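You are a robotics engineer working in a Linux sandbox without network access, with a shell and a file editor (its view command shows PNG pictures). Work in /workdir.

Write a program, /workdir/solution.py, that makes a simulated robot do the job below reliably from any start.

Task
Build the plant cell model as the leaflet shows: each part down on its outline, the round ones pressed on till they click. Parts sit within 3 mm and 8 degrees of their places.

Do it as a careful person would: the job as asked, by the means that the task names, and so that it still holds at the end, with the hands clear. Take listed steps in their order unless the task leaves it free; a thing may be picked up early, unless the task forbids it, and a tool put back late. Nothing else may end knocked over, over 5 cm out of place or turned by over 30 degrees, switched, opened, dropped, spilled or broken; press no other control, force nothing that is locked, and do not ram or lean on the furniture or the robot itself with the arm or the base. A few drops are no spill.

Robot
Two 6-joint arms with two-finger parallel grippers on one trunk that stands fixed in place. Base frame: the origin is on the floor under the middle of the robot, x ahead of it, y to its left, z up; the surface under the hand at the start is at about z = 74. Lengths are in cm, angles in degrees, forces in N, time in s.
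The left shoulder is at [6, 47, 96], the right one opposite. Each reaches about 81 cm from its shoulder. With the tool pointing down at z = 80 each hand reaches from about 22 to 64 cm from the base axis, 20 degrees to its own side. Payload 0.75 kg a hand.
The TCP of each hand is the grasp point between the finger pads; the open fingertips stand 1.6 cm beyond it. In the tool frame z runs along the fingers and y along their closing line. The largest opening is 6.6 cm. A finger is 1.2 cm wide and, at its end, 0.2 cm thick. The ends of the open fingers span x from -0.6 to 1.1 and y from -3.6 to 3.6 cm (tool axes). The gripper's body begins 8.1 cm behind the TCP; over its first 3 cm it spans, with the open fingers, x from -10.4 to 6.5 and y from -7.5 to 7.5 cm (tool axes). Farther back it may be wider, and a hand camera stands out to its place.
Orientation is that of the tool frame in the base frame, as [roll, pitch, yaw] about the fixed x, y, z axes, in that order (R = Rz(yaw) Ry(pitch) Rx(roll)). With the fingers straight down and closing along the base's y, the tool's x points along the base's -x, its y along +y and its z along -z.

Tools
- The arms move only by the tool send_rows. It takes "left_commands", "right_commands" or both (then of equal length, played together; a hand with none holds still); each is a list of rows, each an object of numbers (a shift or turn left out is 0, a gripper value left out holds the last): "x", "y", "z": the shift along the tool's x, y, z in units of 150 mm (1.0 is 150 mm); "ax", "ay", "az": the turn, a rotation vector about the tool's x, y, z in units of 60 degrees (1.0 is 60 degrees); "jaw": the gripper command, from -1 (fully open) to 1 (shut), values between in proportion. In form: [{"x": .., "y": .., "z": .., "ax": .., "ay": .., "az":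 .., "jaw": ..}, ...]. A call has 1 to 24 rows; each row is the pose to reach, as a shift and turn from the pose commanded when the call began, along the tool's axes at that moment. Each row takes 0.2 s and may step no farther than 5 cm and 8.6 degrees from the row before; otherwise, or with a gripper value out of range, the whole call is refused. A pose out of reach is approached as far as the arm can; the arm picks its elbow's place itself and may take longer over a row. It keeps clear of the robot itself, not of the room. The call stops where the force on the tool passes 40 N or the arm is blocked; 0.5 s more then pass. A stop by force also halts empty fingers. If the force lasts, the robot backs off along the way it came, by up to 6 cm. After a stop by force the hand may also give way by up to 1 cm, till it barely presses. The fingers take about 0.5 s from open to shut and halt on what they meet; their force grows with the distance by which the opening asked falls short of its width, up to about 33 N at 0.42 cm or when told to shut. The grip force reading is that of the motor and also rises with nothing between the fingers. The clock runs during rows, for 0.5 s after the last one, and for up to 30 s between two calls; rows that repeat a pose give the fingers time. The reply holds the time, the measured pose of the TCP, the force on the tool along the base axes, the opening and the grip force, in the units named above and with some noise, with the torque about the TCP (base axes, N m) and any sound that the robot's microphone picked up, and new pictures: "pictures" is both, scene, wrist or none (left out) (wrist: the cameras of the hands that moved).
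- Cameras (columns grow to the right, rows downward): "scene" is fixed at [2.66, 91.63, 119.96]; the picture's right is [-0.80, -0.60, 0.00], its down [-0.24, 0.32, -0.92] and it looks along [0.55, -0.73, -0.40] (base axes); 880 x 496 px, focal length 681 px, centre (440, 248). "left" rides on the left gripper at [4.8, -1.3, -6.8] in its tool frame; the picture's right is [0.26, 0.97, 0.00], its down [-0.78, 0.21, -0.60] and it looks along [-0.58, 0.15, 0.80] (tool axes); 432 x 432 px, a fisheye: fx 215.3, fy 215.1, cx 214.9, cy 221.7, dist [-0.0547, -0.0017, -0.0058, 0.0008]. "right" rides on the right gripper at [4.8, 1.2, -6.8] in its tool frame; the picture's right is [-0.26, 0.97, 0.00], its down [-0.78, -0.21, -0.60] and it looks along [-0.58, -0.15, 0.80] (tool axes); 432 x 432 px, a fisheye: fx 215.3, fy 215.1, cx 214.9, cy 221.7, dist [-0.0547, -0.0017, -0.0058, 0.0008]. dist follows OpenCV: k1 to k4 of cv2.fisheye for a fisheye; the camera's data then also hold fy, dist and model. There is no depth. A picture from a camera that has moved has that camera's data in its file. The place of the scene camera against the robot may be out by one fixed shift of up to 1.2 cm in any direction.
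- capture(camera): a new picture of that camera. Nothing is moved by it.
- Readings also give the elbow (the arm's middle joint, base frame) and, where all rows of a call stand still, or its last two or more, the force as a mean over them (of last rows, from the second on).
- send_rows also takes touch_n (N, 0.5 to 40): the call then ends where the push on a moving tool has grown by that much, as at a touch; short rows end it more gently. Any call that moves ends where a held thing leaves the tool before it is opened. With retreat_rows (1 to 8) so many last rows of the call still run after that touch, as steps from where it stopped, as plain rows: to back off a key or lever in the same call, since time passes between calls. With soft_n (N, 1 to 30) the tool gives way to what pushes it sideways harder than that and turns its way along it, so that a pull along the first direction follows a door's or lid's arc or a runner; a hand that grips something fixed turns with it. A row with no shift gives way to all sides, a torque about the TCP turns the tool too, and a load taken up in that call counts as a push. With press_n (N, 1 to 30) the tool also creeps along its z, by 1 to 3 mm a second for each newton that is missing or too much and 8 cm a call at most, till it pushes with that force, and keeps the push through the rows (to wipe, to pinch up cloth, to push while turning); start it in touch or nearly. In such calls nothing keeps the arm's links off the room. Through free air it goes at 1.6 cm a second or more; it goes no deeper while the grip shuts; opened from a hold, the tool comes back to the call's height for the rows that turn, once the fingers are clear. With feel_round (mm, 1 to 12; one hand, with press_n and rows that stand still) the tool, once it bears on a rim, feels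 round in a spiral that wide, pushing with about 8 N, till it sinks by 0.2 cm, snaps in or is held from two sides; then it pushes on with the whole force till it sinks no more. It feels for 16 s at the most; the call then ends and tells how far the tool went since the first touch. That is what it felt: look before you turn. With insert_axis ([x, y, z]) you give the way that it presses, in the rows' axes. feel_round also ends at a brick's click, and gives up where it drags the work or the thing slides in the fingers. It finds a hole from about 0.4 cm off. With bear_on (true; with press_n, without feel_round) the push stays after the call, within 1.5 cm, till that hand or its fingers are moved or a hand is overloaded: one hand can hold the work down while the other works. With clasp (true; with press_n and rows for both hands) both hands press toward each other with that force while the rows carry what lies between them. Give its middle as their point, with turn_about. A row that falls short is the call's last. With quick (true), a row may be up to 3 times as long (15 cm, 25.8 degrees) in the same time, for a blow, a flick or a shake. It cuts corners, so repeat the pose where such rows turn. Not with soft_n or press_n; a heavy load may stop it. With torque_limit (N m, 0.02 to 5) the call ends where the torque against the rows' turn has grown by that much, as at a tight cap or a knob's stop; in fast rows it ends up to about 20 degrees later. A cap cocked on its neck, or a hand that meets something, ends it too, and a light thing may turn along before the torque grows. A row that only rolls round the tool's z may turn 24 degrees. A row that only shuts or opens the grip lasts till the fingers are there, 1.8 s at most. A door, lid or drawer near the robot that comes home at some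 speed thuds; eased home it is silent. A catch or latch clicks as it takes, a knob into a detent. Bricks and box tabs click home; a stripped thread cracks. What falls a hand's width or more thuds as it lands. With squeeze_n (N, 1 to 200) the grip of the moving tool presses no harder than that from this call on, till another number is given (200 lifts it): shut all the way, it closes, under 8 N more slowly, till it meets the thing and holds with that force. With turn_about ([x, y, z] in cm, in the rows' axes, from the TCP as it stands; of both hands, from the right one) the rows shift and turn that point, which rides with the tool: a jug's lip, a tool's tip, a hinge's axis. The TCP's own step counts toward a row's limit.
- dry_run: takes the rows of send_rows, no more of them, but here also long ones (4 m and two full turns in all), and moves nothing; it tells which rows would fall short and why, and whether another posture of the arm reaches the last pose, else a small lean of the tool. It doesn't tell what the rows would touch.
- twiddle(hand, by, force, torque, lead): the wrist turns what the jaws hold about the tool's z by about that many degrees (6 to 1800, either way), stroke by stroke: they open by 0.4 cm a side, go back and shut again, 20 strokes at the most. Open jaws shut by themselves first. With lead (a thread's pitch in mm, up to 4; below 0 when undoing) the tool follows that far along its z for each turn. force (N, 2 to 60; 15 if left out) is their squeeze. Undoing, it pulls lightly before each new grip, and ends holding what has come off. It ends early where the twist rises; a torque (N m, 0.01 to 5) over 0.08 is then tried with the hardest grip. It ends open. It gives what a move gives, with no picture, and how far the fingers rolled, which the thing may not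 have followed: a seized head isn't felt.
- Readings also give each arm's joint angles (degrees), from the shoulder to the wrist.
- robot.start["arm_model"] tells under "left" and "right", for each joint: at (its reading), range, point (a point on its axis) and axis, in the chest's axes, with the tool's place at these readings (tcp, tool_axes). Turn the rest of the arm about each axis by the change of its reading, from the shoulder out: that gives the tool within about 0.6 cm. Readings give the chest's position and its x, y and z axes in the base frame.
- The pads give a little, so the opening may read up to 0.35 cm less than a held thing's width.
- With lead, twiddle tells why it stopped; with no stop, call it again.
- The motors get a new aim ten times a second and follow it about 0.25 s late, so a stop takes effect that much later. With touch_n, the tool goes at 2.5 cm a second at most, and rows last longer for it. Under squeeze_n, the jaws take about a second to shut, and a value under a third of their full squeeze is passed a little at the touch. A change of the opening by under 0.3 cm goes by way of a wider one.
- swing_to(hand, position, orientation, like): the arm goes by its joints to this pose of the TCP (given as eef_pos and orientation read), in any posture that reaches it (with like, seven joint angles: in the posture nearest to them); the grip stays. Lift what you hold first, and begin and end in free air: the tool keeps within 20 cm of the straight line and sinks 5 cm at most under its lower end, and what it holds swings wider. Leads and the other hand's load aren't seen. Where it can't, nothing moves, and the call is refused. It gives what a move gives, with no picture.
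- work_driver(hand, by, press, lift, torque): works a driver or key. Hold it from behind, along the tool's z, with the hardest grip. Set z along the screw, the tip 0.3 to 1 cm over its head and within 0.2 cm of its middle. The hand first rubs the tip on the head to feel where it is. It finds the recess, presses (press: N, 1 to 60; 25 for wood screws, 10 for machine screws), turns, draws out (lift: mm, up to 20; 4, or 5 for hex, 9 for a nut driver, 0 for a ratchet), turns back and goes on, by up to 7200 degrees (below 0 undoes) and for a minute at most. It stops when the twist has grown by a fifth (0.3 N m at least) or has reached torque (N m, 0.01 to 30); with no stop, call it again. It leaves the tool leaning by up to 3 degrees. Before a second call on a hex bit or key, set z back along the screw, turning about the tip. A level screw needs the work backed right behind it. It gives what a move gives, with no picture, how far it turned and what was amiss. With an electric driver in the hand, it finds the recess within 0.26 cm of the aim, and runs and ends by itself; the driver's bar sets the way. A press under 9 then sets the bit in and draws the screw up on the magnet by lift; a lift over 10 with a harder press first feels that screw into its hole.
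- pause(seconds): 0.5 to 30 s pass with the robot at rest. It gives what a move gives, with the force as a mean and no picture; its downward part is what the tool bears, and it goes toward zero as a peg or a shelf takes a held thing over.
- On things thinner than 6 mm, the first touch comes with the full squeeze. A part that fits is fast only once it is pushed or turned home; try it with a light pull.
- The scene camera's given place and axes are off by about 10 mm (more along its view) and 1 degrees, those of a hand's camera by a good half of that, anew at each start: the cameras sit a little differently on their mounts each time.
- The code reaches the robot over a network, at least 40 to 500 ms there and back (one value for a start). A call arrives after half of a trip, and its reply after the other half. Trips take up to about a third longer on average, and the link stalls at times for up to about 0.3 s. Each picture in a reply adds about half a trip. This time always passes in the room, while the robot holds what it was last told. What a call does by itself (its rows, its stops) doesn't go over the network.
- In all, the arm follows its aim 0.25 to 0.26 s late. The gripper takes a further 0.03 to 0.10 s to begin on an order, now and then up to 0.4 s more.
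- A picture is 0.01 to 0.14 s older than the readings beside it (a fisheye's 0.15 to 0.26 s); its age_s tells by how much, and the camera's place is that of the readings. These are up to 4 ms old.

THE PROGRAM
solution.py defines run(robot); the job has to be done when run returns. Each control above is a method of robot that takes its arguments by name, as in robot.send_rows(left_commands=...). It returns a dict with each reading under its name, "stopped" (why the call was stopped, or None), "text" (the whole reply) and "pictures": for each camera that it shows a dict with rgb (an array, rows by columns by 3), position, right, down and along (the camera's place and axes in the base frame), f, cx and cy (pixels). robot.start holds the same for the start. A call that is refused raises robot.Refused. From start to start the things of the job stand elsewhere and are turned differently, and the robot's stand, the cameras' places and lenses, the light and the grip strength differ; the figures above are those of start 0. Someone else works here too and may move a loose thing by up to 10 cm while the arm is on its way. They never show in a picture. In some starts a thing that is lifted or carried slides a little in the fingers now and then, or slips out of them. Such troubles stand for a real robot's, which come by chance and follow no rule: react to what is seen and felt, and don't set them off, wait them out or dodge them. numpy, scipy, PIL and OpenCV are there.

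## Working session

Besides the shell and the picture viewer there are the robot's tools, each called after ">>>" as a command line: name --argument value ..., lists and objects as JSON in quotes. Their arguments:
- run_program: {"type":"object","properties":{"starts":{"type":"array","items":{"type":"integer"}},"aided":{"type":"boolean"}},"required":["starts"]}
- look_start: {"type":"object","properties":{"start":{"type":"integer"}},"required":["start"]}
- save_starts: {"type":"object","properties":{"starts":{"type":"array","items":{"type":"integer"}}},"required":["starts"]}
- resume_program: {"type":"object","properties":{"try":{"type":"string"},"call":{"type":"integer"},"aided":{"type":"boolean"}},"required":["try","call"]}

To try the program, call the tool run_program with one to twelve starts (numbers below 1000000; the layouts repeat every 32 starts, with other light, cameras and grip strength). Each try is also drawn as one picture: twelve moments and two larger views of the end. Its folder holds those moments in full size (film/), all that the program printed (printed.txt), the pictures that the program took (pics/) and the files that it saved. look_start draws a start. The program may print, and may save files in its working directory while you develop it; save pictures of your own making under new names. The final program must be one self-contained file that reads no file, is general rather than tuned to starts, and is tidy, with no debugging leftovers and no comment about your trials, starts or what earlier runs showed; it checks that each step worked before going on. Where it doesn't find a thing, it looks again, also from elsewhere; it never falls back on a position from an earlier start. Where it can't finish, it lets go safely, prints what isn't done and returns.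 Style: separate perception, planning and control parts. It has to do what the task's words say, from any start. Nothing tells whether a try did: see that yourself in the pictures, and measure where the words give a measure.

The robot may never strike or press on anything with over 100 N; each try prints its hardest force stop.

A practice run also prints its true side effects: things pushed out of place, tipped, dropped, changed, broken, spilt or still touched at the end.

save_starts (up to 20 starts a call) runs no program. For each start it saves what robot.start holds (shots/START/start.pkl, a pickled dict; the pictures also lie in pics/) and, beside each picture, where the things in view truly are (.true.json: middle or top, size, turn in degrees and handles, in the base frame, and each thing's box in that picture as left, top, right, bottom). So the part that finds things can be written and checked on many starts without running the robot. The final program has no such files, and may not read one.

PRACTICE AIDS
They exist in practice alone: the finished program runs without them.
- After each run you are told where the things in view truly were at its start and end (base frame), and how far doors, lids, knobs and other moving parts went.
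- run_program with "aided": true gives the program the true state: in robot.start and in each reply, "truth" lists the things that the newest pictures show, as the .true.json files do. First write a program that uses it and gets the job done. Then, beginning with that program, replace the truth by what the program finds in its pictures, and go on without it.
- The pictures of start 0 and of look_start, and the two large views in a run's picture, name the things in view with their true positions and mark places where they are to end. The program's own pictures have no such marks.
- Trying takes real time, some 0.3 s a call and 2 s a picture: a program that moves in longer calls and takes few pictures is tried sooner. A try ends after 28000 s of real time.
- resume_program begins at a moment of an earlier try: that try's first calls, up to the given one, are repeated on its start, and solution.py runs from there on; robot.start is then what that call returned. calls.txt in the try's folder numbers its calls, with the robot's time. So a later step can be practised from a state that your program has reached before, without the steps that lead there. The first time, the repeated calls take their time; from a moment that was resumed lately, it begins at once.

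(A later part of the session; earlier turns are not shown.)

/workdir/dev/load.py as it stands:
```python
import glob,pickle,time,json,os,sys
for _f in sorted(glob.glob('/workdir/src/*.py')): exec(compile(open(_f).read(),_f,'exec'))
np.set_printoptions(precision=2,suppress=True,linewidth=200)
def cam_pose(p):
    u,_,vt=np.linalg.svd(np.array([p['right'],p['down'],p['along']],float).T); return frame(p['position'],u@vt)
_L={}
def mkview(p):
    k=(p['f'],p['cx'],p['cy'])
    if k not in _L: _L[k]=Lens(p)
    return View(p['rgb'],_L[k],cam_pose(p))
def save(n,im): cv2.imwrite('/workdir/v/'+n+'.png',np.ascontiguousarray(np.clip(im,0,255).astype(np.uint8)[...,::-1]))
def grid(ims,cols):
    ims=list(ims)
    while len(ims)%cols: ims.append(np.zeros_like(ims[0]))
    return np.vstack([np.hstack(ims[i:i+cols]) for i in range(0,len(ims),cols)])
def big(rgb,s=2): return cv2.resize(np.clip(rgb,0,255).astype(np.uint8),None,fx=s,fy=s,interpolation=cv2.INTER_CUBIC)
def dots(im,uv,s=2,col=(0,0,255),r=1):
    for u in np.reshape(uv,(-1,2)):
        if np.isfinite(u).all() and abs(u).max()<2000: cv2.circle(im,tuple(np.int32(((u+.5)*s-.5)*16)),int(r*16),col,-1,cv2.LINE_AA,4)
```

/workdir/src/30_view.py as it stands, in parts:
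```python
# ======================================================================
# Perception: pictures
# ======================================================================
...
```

```bash
cd /workdir; cut -c1-210 runs/006_start11/log.txt
```

```text
cal 378 200 [-0.6  -0.61  0.43  1.7  -1.34 -0.58] [-0.    0.41  0.02 -1.81 -2.13  0.1   0.    0.06  0.    0.    0.    0.    0.01 -0.18  0.72 -0.18 -0.03 -0.02]
cal 363 138 [-0.1   0.03 -0.23  0.18 -0.42  0.91] [ 0.    0.25 -0.07 -2.08 -1.86  1.24  0.    0.01 -0.04  0.   -0.21  0.   -0.02 -0.3   0.93 -0.1   0.11  0.14]
cal 392 137 [-0.28 -0.16 -0.05  0.2  -0.4  -0.03] [ 0.    0.18  0.13 -2.47 -1.72  1.24  0.   -0.05 -0.    0.01 -0.22 -0.   -0.08 -0.38  0.78 -0.22  0.41  0.38]
cal 488 225 [-0.22 -0.03  0.    0.06 -0.06 -0.13] [ 0.    0.19  0.11 -2.47 -1.72  1.28  0.   -0.05 -0.01  0.04 -0.22  0.   -0.09 -0.37  0.77 -0.22  0.4   0.37]
cal 382 221 [ 0.03  0.1   0.03 -0.16 -0.08  0.23] [ 0.    0.13  0.13 -2.42 -1.71  1.24  0.   -0.07  0.04 -0.02 -0.13  0.   -0.1  -0.38  0.8  -0.26  0.38  0.36]
base seen [ 1.08 -0.3  -0.06 -0.06  0.   -0.83]
cal 407 206 [-0.39 -0.56  0.27  1.77 -0.69 -0.26] [ 0.    0.22  0.04  1.85 -0.78 -0.03  0.    0.03  0.01  0.   -0.    0.    0.   -0.07  0.31 -0.03 -0.08 -0.06]
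cal 333 130 [-0.22 -0.1  -0.34  0.06 -0.46 -2.52] [-0.   -0.13 -0.04  1.82 -0.42  2.64  0.   -0.07 -0.03  0.   -0.06 -0.   -0.05  0.09  0.95  0.09  0.03 -0.1 ]
cal 347 124 [ 0.12 -0.05  0.01  0.2   0.2   0.2 ] [-0.   -0.14 -0.15  2.04 -0.59  2.58  0.   -0.03 -0.04  0.01 -0.04  0.    0.43  0.23  1.08  0.24  0.25  0.  ]
cal 471 217 [-0.01 -0.03  0.12 -0.08  0.15  0.29] [-0.   -0.12 -0.14  2.02 -0.61  2.63  0.   -0.04 -0.04  0.01 -0.05  0.    0.46  0.24  1.07  0.26  0.26  0.  ]
cal 383 193 [ 0.   -0.03  0.    0.17 -0.17 -0.11] [ 0.   -0.09 -0.16  2.02 -0.58  2.61  0.   -0.03 -0.08  0.02 -0.09  0.    0.46  0.24  1.08  0.26  0.24 -0.01]
base seen [ 0.03 -0.07  0.01  0.01 -0.08 -0.47]
== teal [43.4, 33.2, 75.5] -70.0
at [ 0.04 -0.07  0.08  0.18  0.19  0.02]
at [ 0.04 -0.03  0.06  0.18 -0.01  0.22]
gap 2.1 33.5
hover err [-0.19 -0.11  1.1 ] 157 130
   moved [0.04 0.01 1.1 ]
hover err [0.07 0.02 1.11] 159 132
   moved [-0.16  0.06  1.12]
hover err [-0.22  0.04  1.11] 151 133
down [-0.02  0.01 -0.2 ] [0.3 0.4 1.4]
press 5 [ 0.    0.02 -0.2 ] [-3.   3.9 10.3] [-0.06 -0.03  0.06  0.08 -0.1  -0.2 ]
truth [0.  0.  2.9] -98.0 0 [76.0, 77.9] [39.7, -1.0, 75.3] -90.0
== nucleus [60.6, 34.9, 76.0] 92.0
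at [ 0.17 -0.01  0.18 -0.1   0.46  0.28]
at [-0.08  0.08 -0.09 -0.17 -0.04  0.08]
gap 0.43 32.9
   ! 87 send_rows stopped in row 5 (left hand): the held thing left the tool; the commanded pose is now the measured one ['stopped in row 5 (left hand): the held thing left the tool; the commanded pose is now t
hover err [-0.19  0.22  1.06] 136 47
   moved [-0.01  0.04  1.32]
hover err [-0.    0.08  1.36] 143 45
   moved [ 0.03 -0.08  1.09]
hover err [ 0.09 -0.11  1.16] 141 44
down [0.05 0.13 0.11] [-2.3  2.1  1.8]
press 5 [0.02 0.11 0.12] [-3.8  3.8  7.9] [ 0.   -0.01  0.01  0.11  0.02  0.05]
press 10 [0.03 0.12 0.12] [ 5.8 -5.1 14.9] [-0.01 -0.02  0.01  0.11  0.01  0.04]
press 20 [0.05 0.13 0.13] [-0.4  1.5 23.4] [-0.23 -0.07  0.11  0.67 -0.11 -0.41]
truth [-23.2  21.8   2. ] 20.0 0 [74.6, 77.5] [39.7, -1.0, 75.3] -90.0
== nucleolus [46.9, 20.6, 75.4] -43.0
at [ 0.2  -0.02  0.06 -0.04  0.49  0.02]
at [ 0.05  0.03  0.06 -0.02 -0.01  0.1 ]
gap 1.44 32.9
hover err [-0.21  0.05  0.96] 211 70
   moved [0.02 0.07 1.17]
hover err [0.09 0.08 1.21] 219 69
   moved [-0.09  0.08  1.04]
hover err [-0.12  0.08  1.02] 211 68
down [-0.02  0.01 -0.34] [-0.6 -0.1 -1.5]
press 5 [-0.29  0.25 -1.21] [-8.4  8.   2.4] [-0.01  0.95 -0.    0.15  0.27  0.02]
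press 10 [-0.42  0.43 -1.6 ] [ 2.7 -2.3  4.2] [-0.03  1.23  0.26  0.12  0.22  0.02]
press 20 [-0.42  0.46 -1.69] [-5.9  7.9 13.5] [-0.09  1.28  0.36  0.22  0.08 -0.07]
truth [0.4 0.  0.9] -64.0 28 [75.9, 78.4] [39.7, -1.0, 75.3] -90.0
== yellow [42.0, 46.5, 74.9] 117.0
at [-0.03  0.06  0.17 -0.12  0.04  0.09]
at [ 0.15 -0.23  0.15  0.37  0.17  0.08]
gap 1.82 32.7
hover err [-0.13  0.18  1.07] 164 114
   moved [ 0.09 -0.1   1.32]
hover err [ 0.07 -0.09  1.3 ] 171 110
   moved [-0.11  0.22  1.08]
hover err [-0.11  0.21  1.08] 163 112
down [ 0.02  0.05 -0.28] [ 5.3 -8.8  1.7]
press 5 [ 0.05  0.06 -0.28] [ 2.5 -3.3 11.7] [-0.05 -0.04  0.09  0.07 -0.13 -0.18]
truth [-0.   0.   2.9] 89.0 0 [76.0, 77.8] [39.7, -1.0, 75.3] -90.0
== mito [42.1, 21.1, 75.5] -165.0
at [ 0.1   0.1   0.08 -0.22  0.17  0.07]
at [-0.05 -0.09 -0.02  0.19 -0.1  -0.23]
gap 1.5 32.8
hover err [-0.25  0.03  0.97] 89 46
   moved [-0.03 -0.01  1.25]
hover err [-0.02  0.03  1.26] 95 45
down [ 0.17 -0.02  0.48] [-13.1  13.4   1.6]
press 5 [ 0.19 -0.02  0.46] [-8.2  7.  11. ] [-0.05  0.09 -0.13  0.1   0.08 -0.08]
truth [ 1.03 -0.02  3.4 ] 119.0 18 [76.0, 78.7] [39.7, -1.0, 75.3] -90.0
== chloro [52.1, 19.0, 75.5] -157.0
at [ 0.34 -0.15  0.3  -0.05  0.23  0.32]
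at [-0.02 -0.02  0.01  0.07 -0.07  0.13]
gap 1.74 32.5
hover err [0.11 0.03 2.06] 166 66
   moved [-0.04  0.03  2.06]
hover err [0.07 0.03 2.18] 167 67
   moved [-0.04 -0.06  1.97]
hover err [-0.09 -0.02  1.83] 166 67
down [-0.18  0.13  0.42] [ 14.8 -16.6   9.5]
press 5 [-0.19  0.3   0.39] [ 17.5 -18.7  15.7] [-0.1 -2.6  5.3  0.  -3.5  0. ]
truth [-1.2  -2.05  2.9 ] 88.0 180 [76.0, 77.8] [39.7, -1.0, 75.3] -90.0
== vesicle [49.2, -26.3, 75.5] -90.0
at [ 0.2  -0.03  0.14 -0.04  0.24 -0.01]
at [ 0.18  0.09  0.08 -0.03  0.33  0.  ]
gap 1.43 32.9
hover err [-0.12 -0.07  0.98] 53 93
   moved [0.15 0.14 1.28]
hover err [0.19 0.11 1.29] 66 107
   moved [-0.02 -0.11  1.06]
hover err [-0.01 -0.08  1.05] 58 94
   ! 229 send_rows None ['heard: snap']
down [ 0.    0.01 -0.05] [-0.3 -0.3  0.9]
press 5 [ 0.    0.01 -0.05] [-4.9 -5.9 11.3] [ 0.05  0.   -0.   -0.13  0.    0.03]
press 10 [ 0.01 -0.   -0.06] [-4.6 -3.7 16.1] [ 0.03  0.01 -0.   -0.13 -0.01 -0.09]
press 20 [ 0.01 -0.01 -0.07] [ 0.4  2.4 22.5] [ 0.16  0.01  0.02 -0.52 -0.03  0.18]
truth [ 0.  -0.1  2.9] -66.0 0 [76.0, 77.8] [39.7, -1.0, 75.3] -90.0
== golgi [24.6, -33.4, 74.9] 175.0
at [ 0.21 -0.09 -0.03  0.06  0.1  -0.24]
at [ 0.14 -0.08  0.07  0.14  0.2   0.26]
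gap 2.62 32.9
hover err [-0.18 -0.28  0.98] 172 93
   moved [-0.06 -0.05  1.24]
hover err [-0.07 -0.03  1.24] 190 93
   moved [-0.06 -0.01  1.24]
hover err [-0.05  0.01  1.24] 190 92
down [-0.03  0.01 -0.1 ] [ 1.9  2.5 -1.4]
press 5 [-0.02  0.01 -0.11] [ 0.4 -0.7 10.1] [ 0.02 -0.02  0.07 -0.08 -0.12  0.05]
truth [-0.02 -0.1   2.9 ] -80.0 0 [76.0, 77.9] [39.7, -1.0, 75.3] -90.0
== vacuole [57.0, -36.5, 75.9] -5.0
at [ 0.06 -0.1   0.02  0.14  0.2   0.07]
at [-0.19  0.07 -0.07 -0.17 -0.4   0.06]
gap 5.12 32.9
hover err [-0.09 -0.23  1.15] 149 92
   moved [-0.16 -0.13  1.13]
hover err [-0.18 -0.07  1.18] 146 96
   moved [ 0.01 -0.06  1.1 ]
hover err [ 0.03 -0.04  1.15] 146 94
down [-0.08 -0.04  0.12] [ -9.2 -13.6  -1.3]
press 5 [-0.07 -0.05  0.09] [ -7.9 -10.9   8.5] [-0.01  0.03  0.01  0.   -0.04 -0.02]
truth [ 0.  -0.2  3.3] 90.0 0 [76.0, 78.6] [39.7, -1.0, 75.3] -90.0
real time 582
```

```bash
cd /workdir/dev; cat > show.py <<'E'
from load import *
def getlog(run):
    L=pickle.load(open(f'/workdir/runs/{run}/log.pkl','rb')); E=pickle.load(open(f'/workdir/runs/{run}/extra.pkl','rb'))
    for e in E: e['pic']=L[e['i']][2]['pictures'][e['h']]; e['truth']=L[e['i']][2].get('truth')
    return L,E
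def crop(e,s=3,box=(130,110,310,290),g=.8):
    im=big((e['pic']['rgb'][box[1]:box[3],box[0]:box[2]]/255.)**g*255,s); cv2.putText(im,f"{e['i']} {e['tag']} {e.get('kind','')}",(2,12),0,.45,(0,0,255),1); return im
E
python3 - <<'E'
from show import *
L,E=getlog('006_start11')
save('a',grid([crop(e,1.4,(0,0,432,432)) for e in E if e['tag']=='under'],3))
save('b',grid([crop(e,1.6) for k in ('nucleus','nucleolus','mitochondrion','chloroplast') for t in ('above','around','gripped','hover','down','after') for e in [[e for e in E if e['tag']==t and e['kind']==k][-1]]],6))
E
```

```text
(no output)
```

View /workdir/v/a.png

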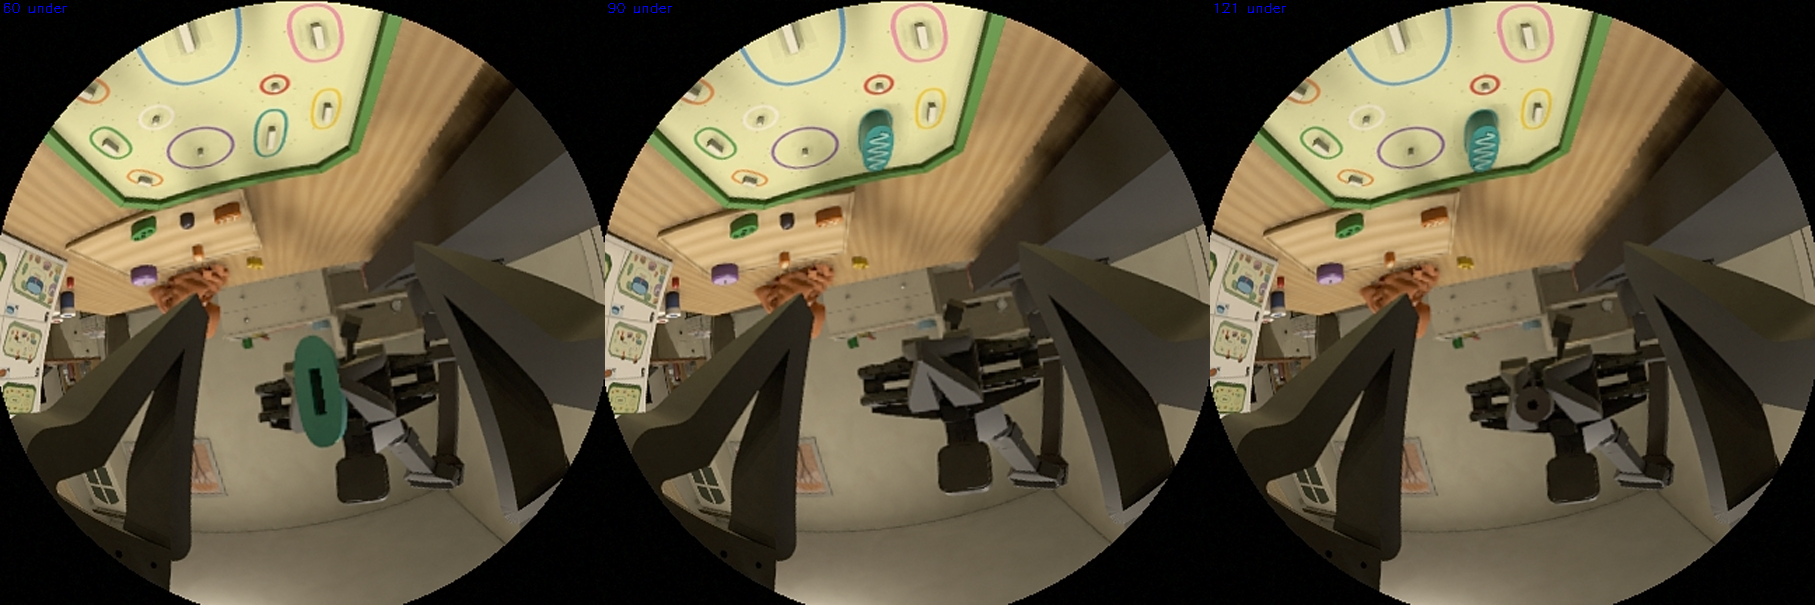

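View /workdir/v/b.png

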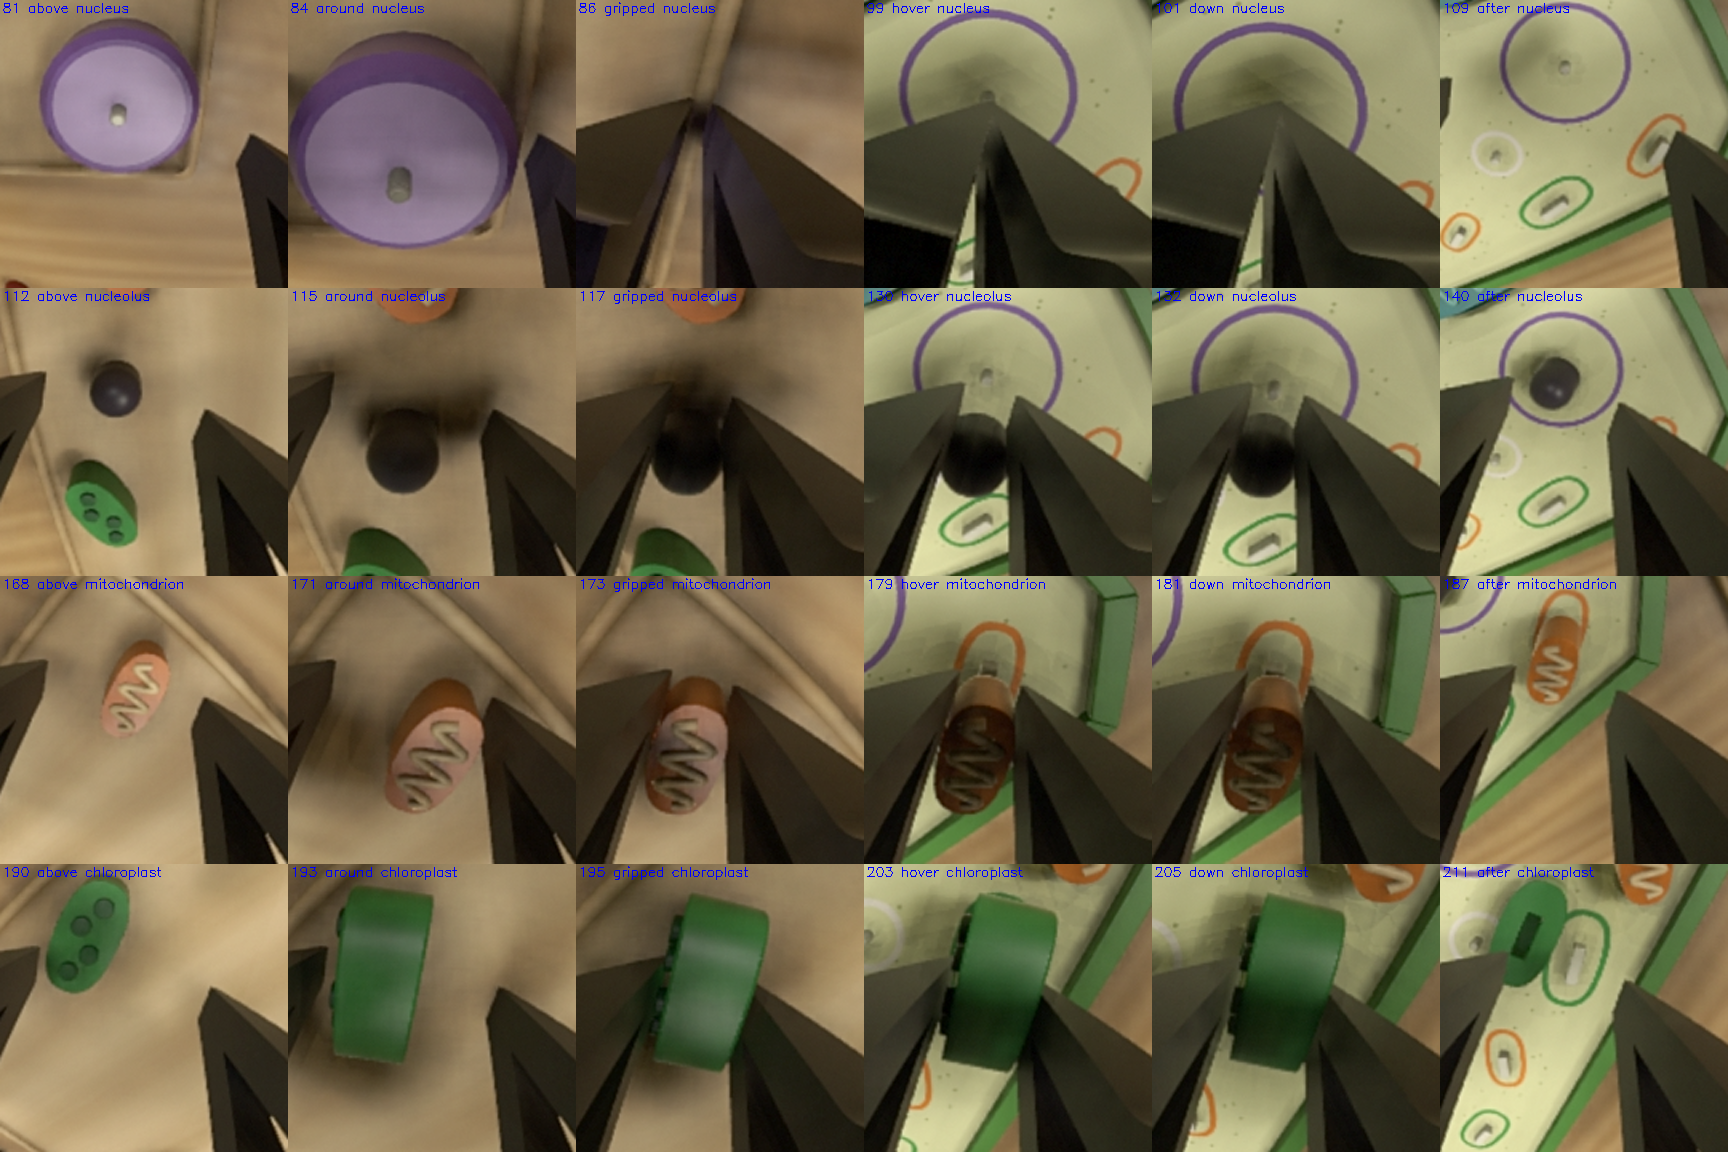

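```bash
cd /workdir && ls -la . src dev runs && wc -l src/*.py
```

```text
.:
total 76
drwxr-xr-x  9 agent agent  4096 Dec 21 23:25 .
drwxr-xr-x 22 root  root   4096 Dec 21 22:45 ..
drwxr-xr-x  2 agent agent  4096 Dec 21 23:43 dev
drwxr-xr-x  2 agent agent  4096 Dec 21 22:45 pics
drwxr-xr-x  9 agent agent  4096 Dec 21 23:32 runs
drwxr-xr-x 18 agent agent  4096 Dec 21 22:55 shots
-rw-r--r--  1 agent agent 35140 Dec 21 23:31 solution.py
drwxr-xr-x  2 agent agent  4096 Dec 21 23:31 src
drwxr-xr-x  3 agent agent  4096 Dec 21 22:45 start0
drwxr-xr-x  2 agent agent  4096 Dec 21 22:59 v

dev:
total 17232
drwxr-xr-x 2 agent agent    4096 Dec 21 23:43 .
drwxr-xr-x 9 agent agent    4096 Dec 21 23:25 ..
-rw-r--r-- 1 agent agent    5029 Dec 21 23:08 ba.py
-rw-r--r-- 1 agent agent 5044216 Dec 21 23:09 ba1.pkl
-rw-r--r-- 1 agent agent 5044270 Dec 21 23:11 ba2.pkl
-rw-r--r-- 1 agent agent    6129 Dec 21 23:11 ba2.py
-rw-r--r-- 1 agent agent 7465612 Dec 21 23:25 cal.pkl
-rw-r--r-- 1 agent agent    1730 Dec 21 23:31 devlib.py
-rw-r--r-- 1 agent agent    1508 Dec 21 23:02 e1.py
-rw-r--r-- 1 agent agent    1619 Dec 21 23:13 e2.py
-rw-r--r-- 1 agent agent    4120 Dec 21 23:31 e3.py
-rw-r--r-- 1 agent agent    1815 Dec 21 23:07 g0.py
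-rw-r--r-- 1 agent agent    1072 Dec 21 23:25 load.py
-rw-r--r-- 1 agent agent     606 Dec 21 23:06 mont.py
-rw-r--r-- 1 agent agent     480 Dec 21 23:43 show.py
-rw-r--r-- 1 agent agent    1007 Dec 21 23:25 t1.py
-rw-r--r-- 1 agent agent    1780 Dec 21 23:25 t2.py
-rw-r--r-- 1 agent agent    1880 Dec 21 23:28 t3.py
-rw-r--r-- 1 agent agent    1229 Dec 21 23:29 t4.py
-rw-r--r-- 1 agent agent    5088 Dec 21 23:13 xlib.py

runs:
total 36
drwxr-xr-x 9 agent agent 4096 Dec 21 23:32 .
drwxr-xr-x 9 agent agent 4096 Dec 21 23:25 ..
drwxr-xr-x 3 agent agent 4096 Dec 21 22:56 002_start1
drwxr-xr-x 4 agent agent 4096 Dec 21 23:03 003_start1
drwxr-xr-x 4 agent agent 4096 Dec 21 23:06 004_start1
drwxr-xr-x 4 agent agent 4096 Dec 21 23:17 005_start11
drwxr-xr-x 4 agent agent 4096 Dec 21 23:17 005_start3
drwxr-xr-x 4 agent agent 4096 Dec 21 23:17 005_start35
drwxr-xr-x 4 agent agent 4096 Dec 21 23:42 006_start11

src:
total 52
drwxr-xr-x 2 agent agent 4096 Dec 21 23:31 .
drwxr-xr-x 9 agent agent 4096 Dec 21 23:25 ..
-rw-r--r-- 1 agent agent  330 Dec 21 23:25 00_head.py
-rw-r--r-- 1 agent agent 2116 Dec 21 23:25 10_kit.py
-rw-r--r-- 1 agent agent 2749 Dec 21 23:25 20_geom.py
-rw-r--r-- 1 agent agent 5459 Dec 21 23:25 30_view.py
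-rw-r--r-- 1 agent agent 7744 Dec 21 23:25 32_base.py
-rw-r--r-- 1 agent agent 5785 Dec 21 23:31 50_kin.py
-rw-r--r-- 1 agent agent 5107 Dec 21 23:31 70_arm.py
   11 src/00_head.py
   69 src/10_kit.py
   93 src/20_geom.py
  115 src/30_view.py
  132 src/32_base.py
  121 src/50_kin.py
  101 src/70_arm.py
  642 total
```

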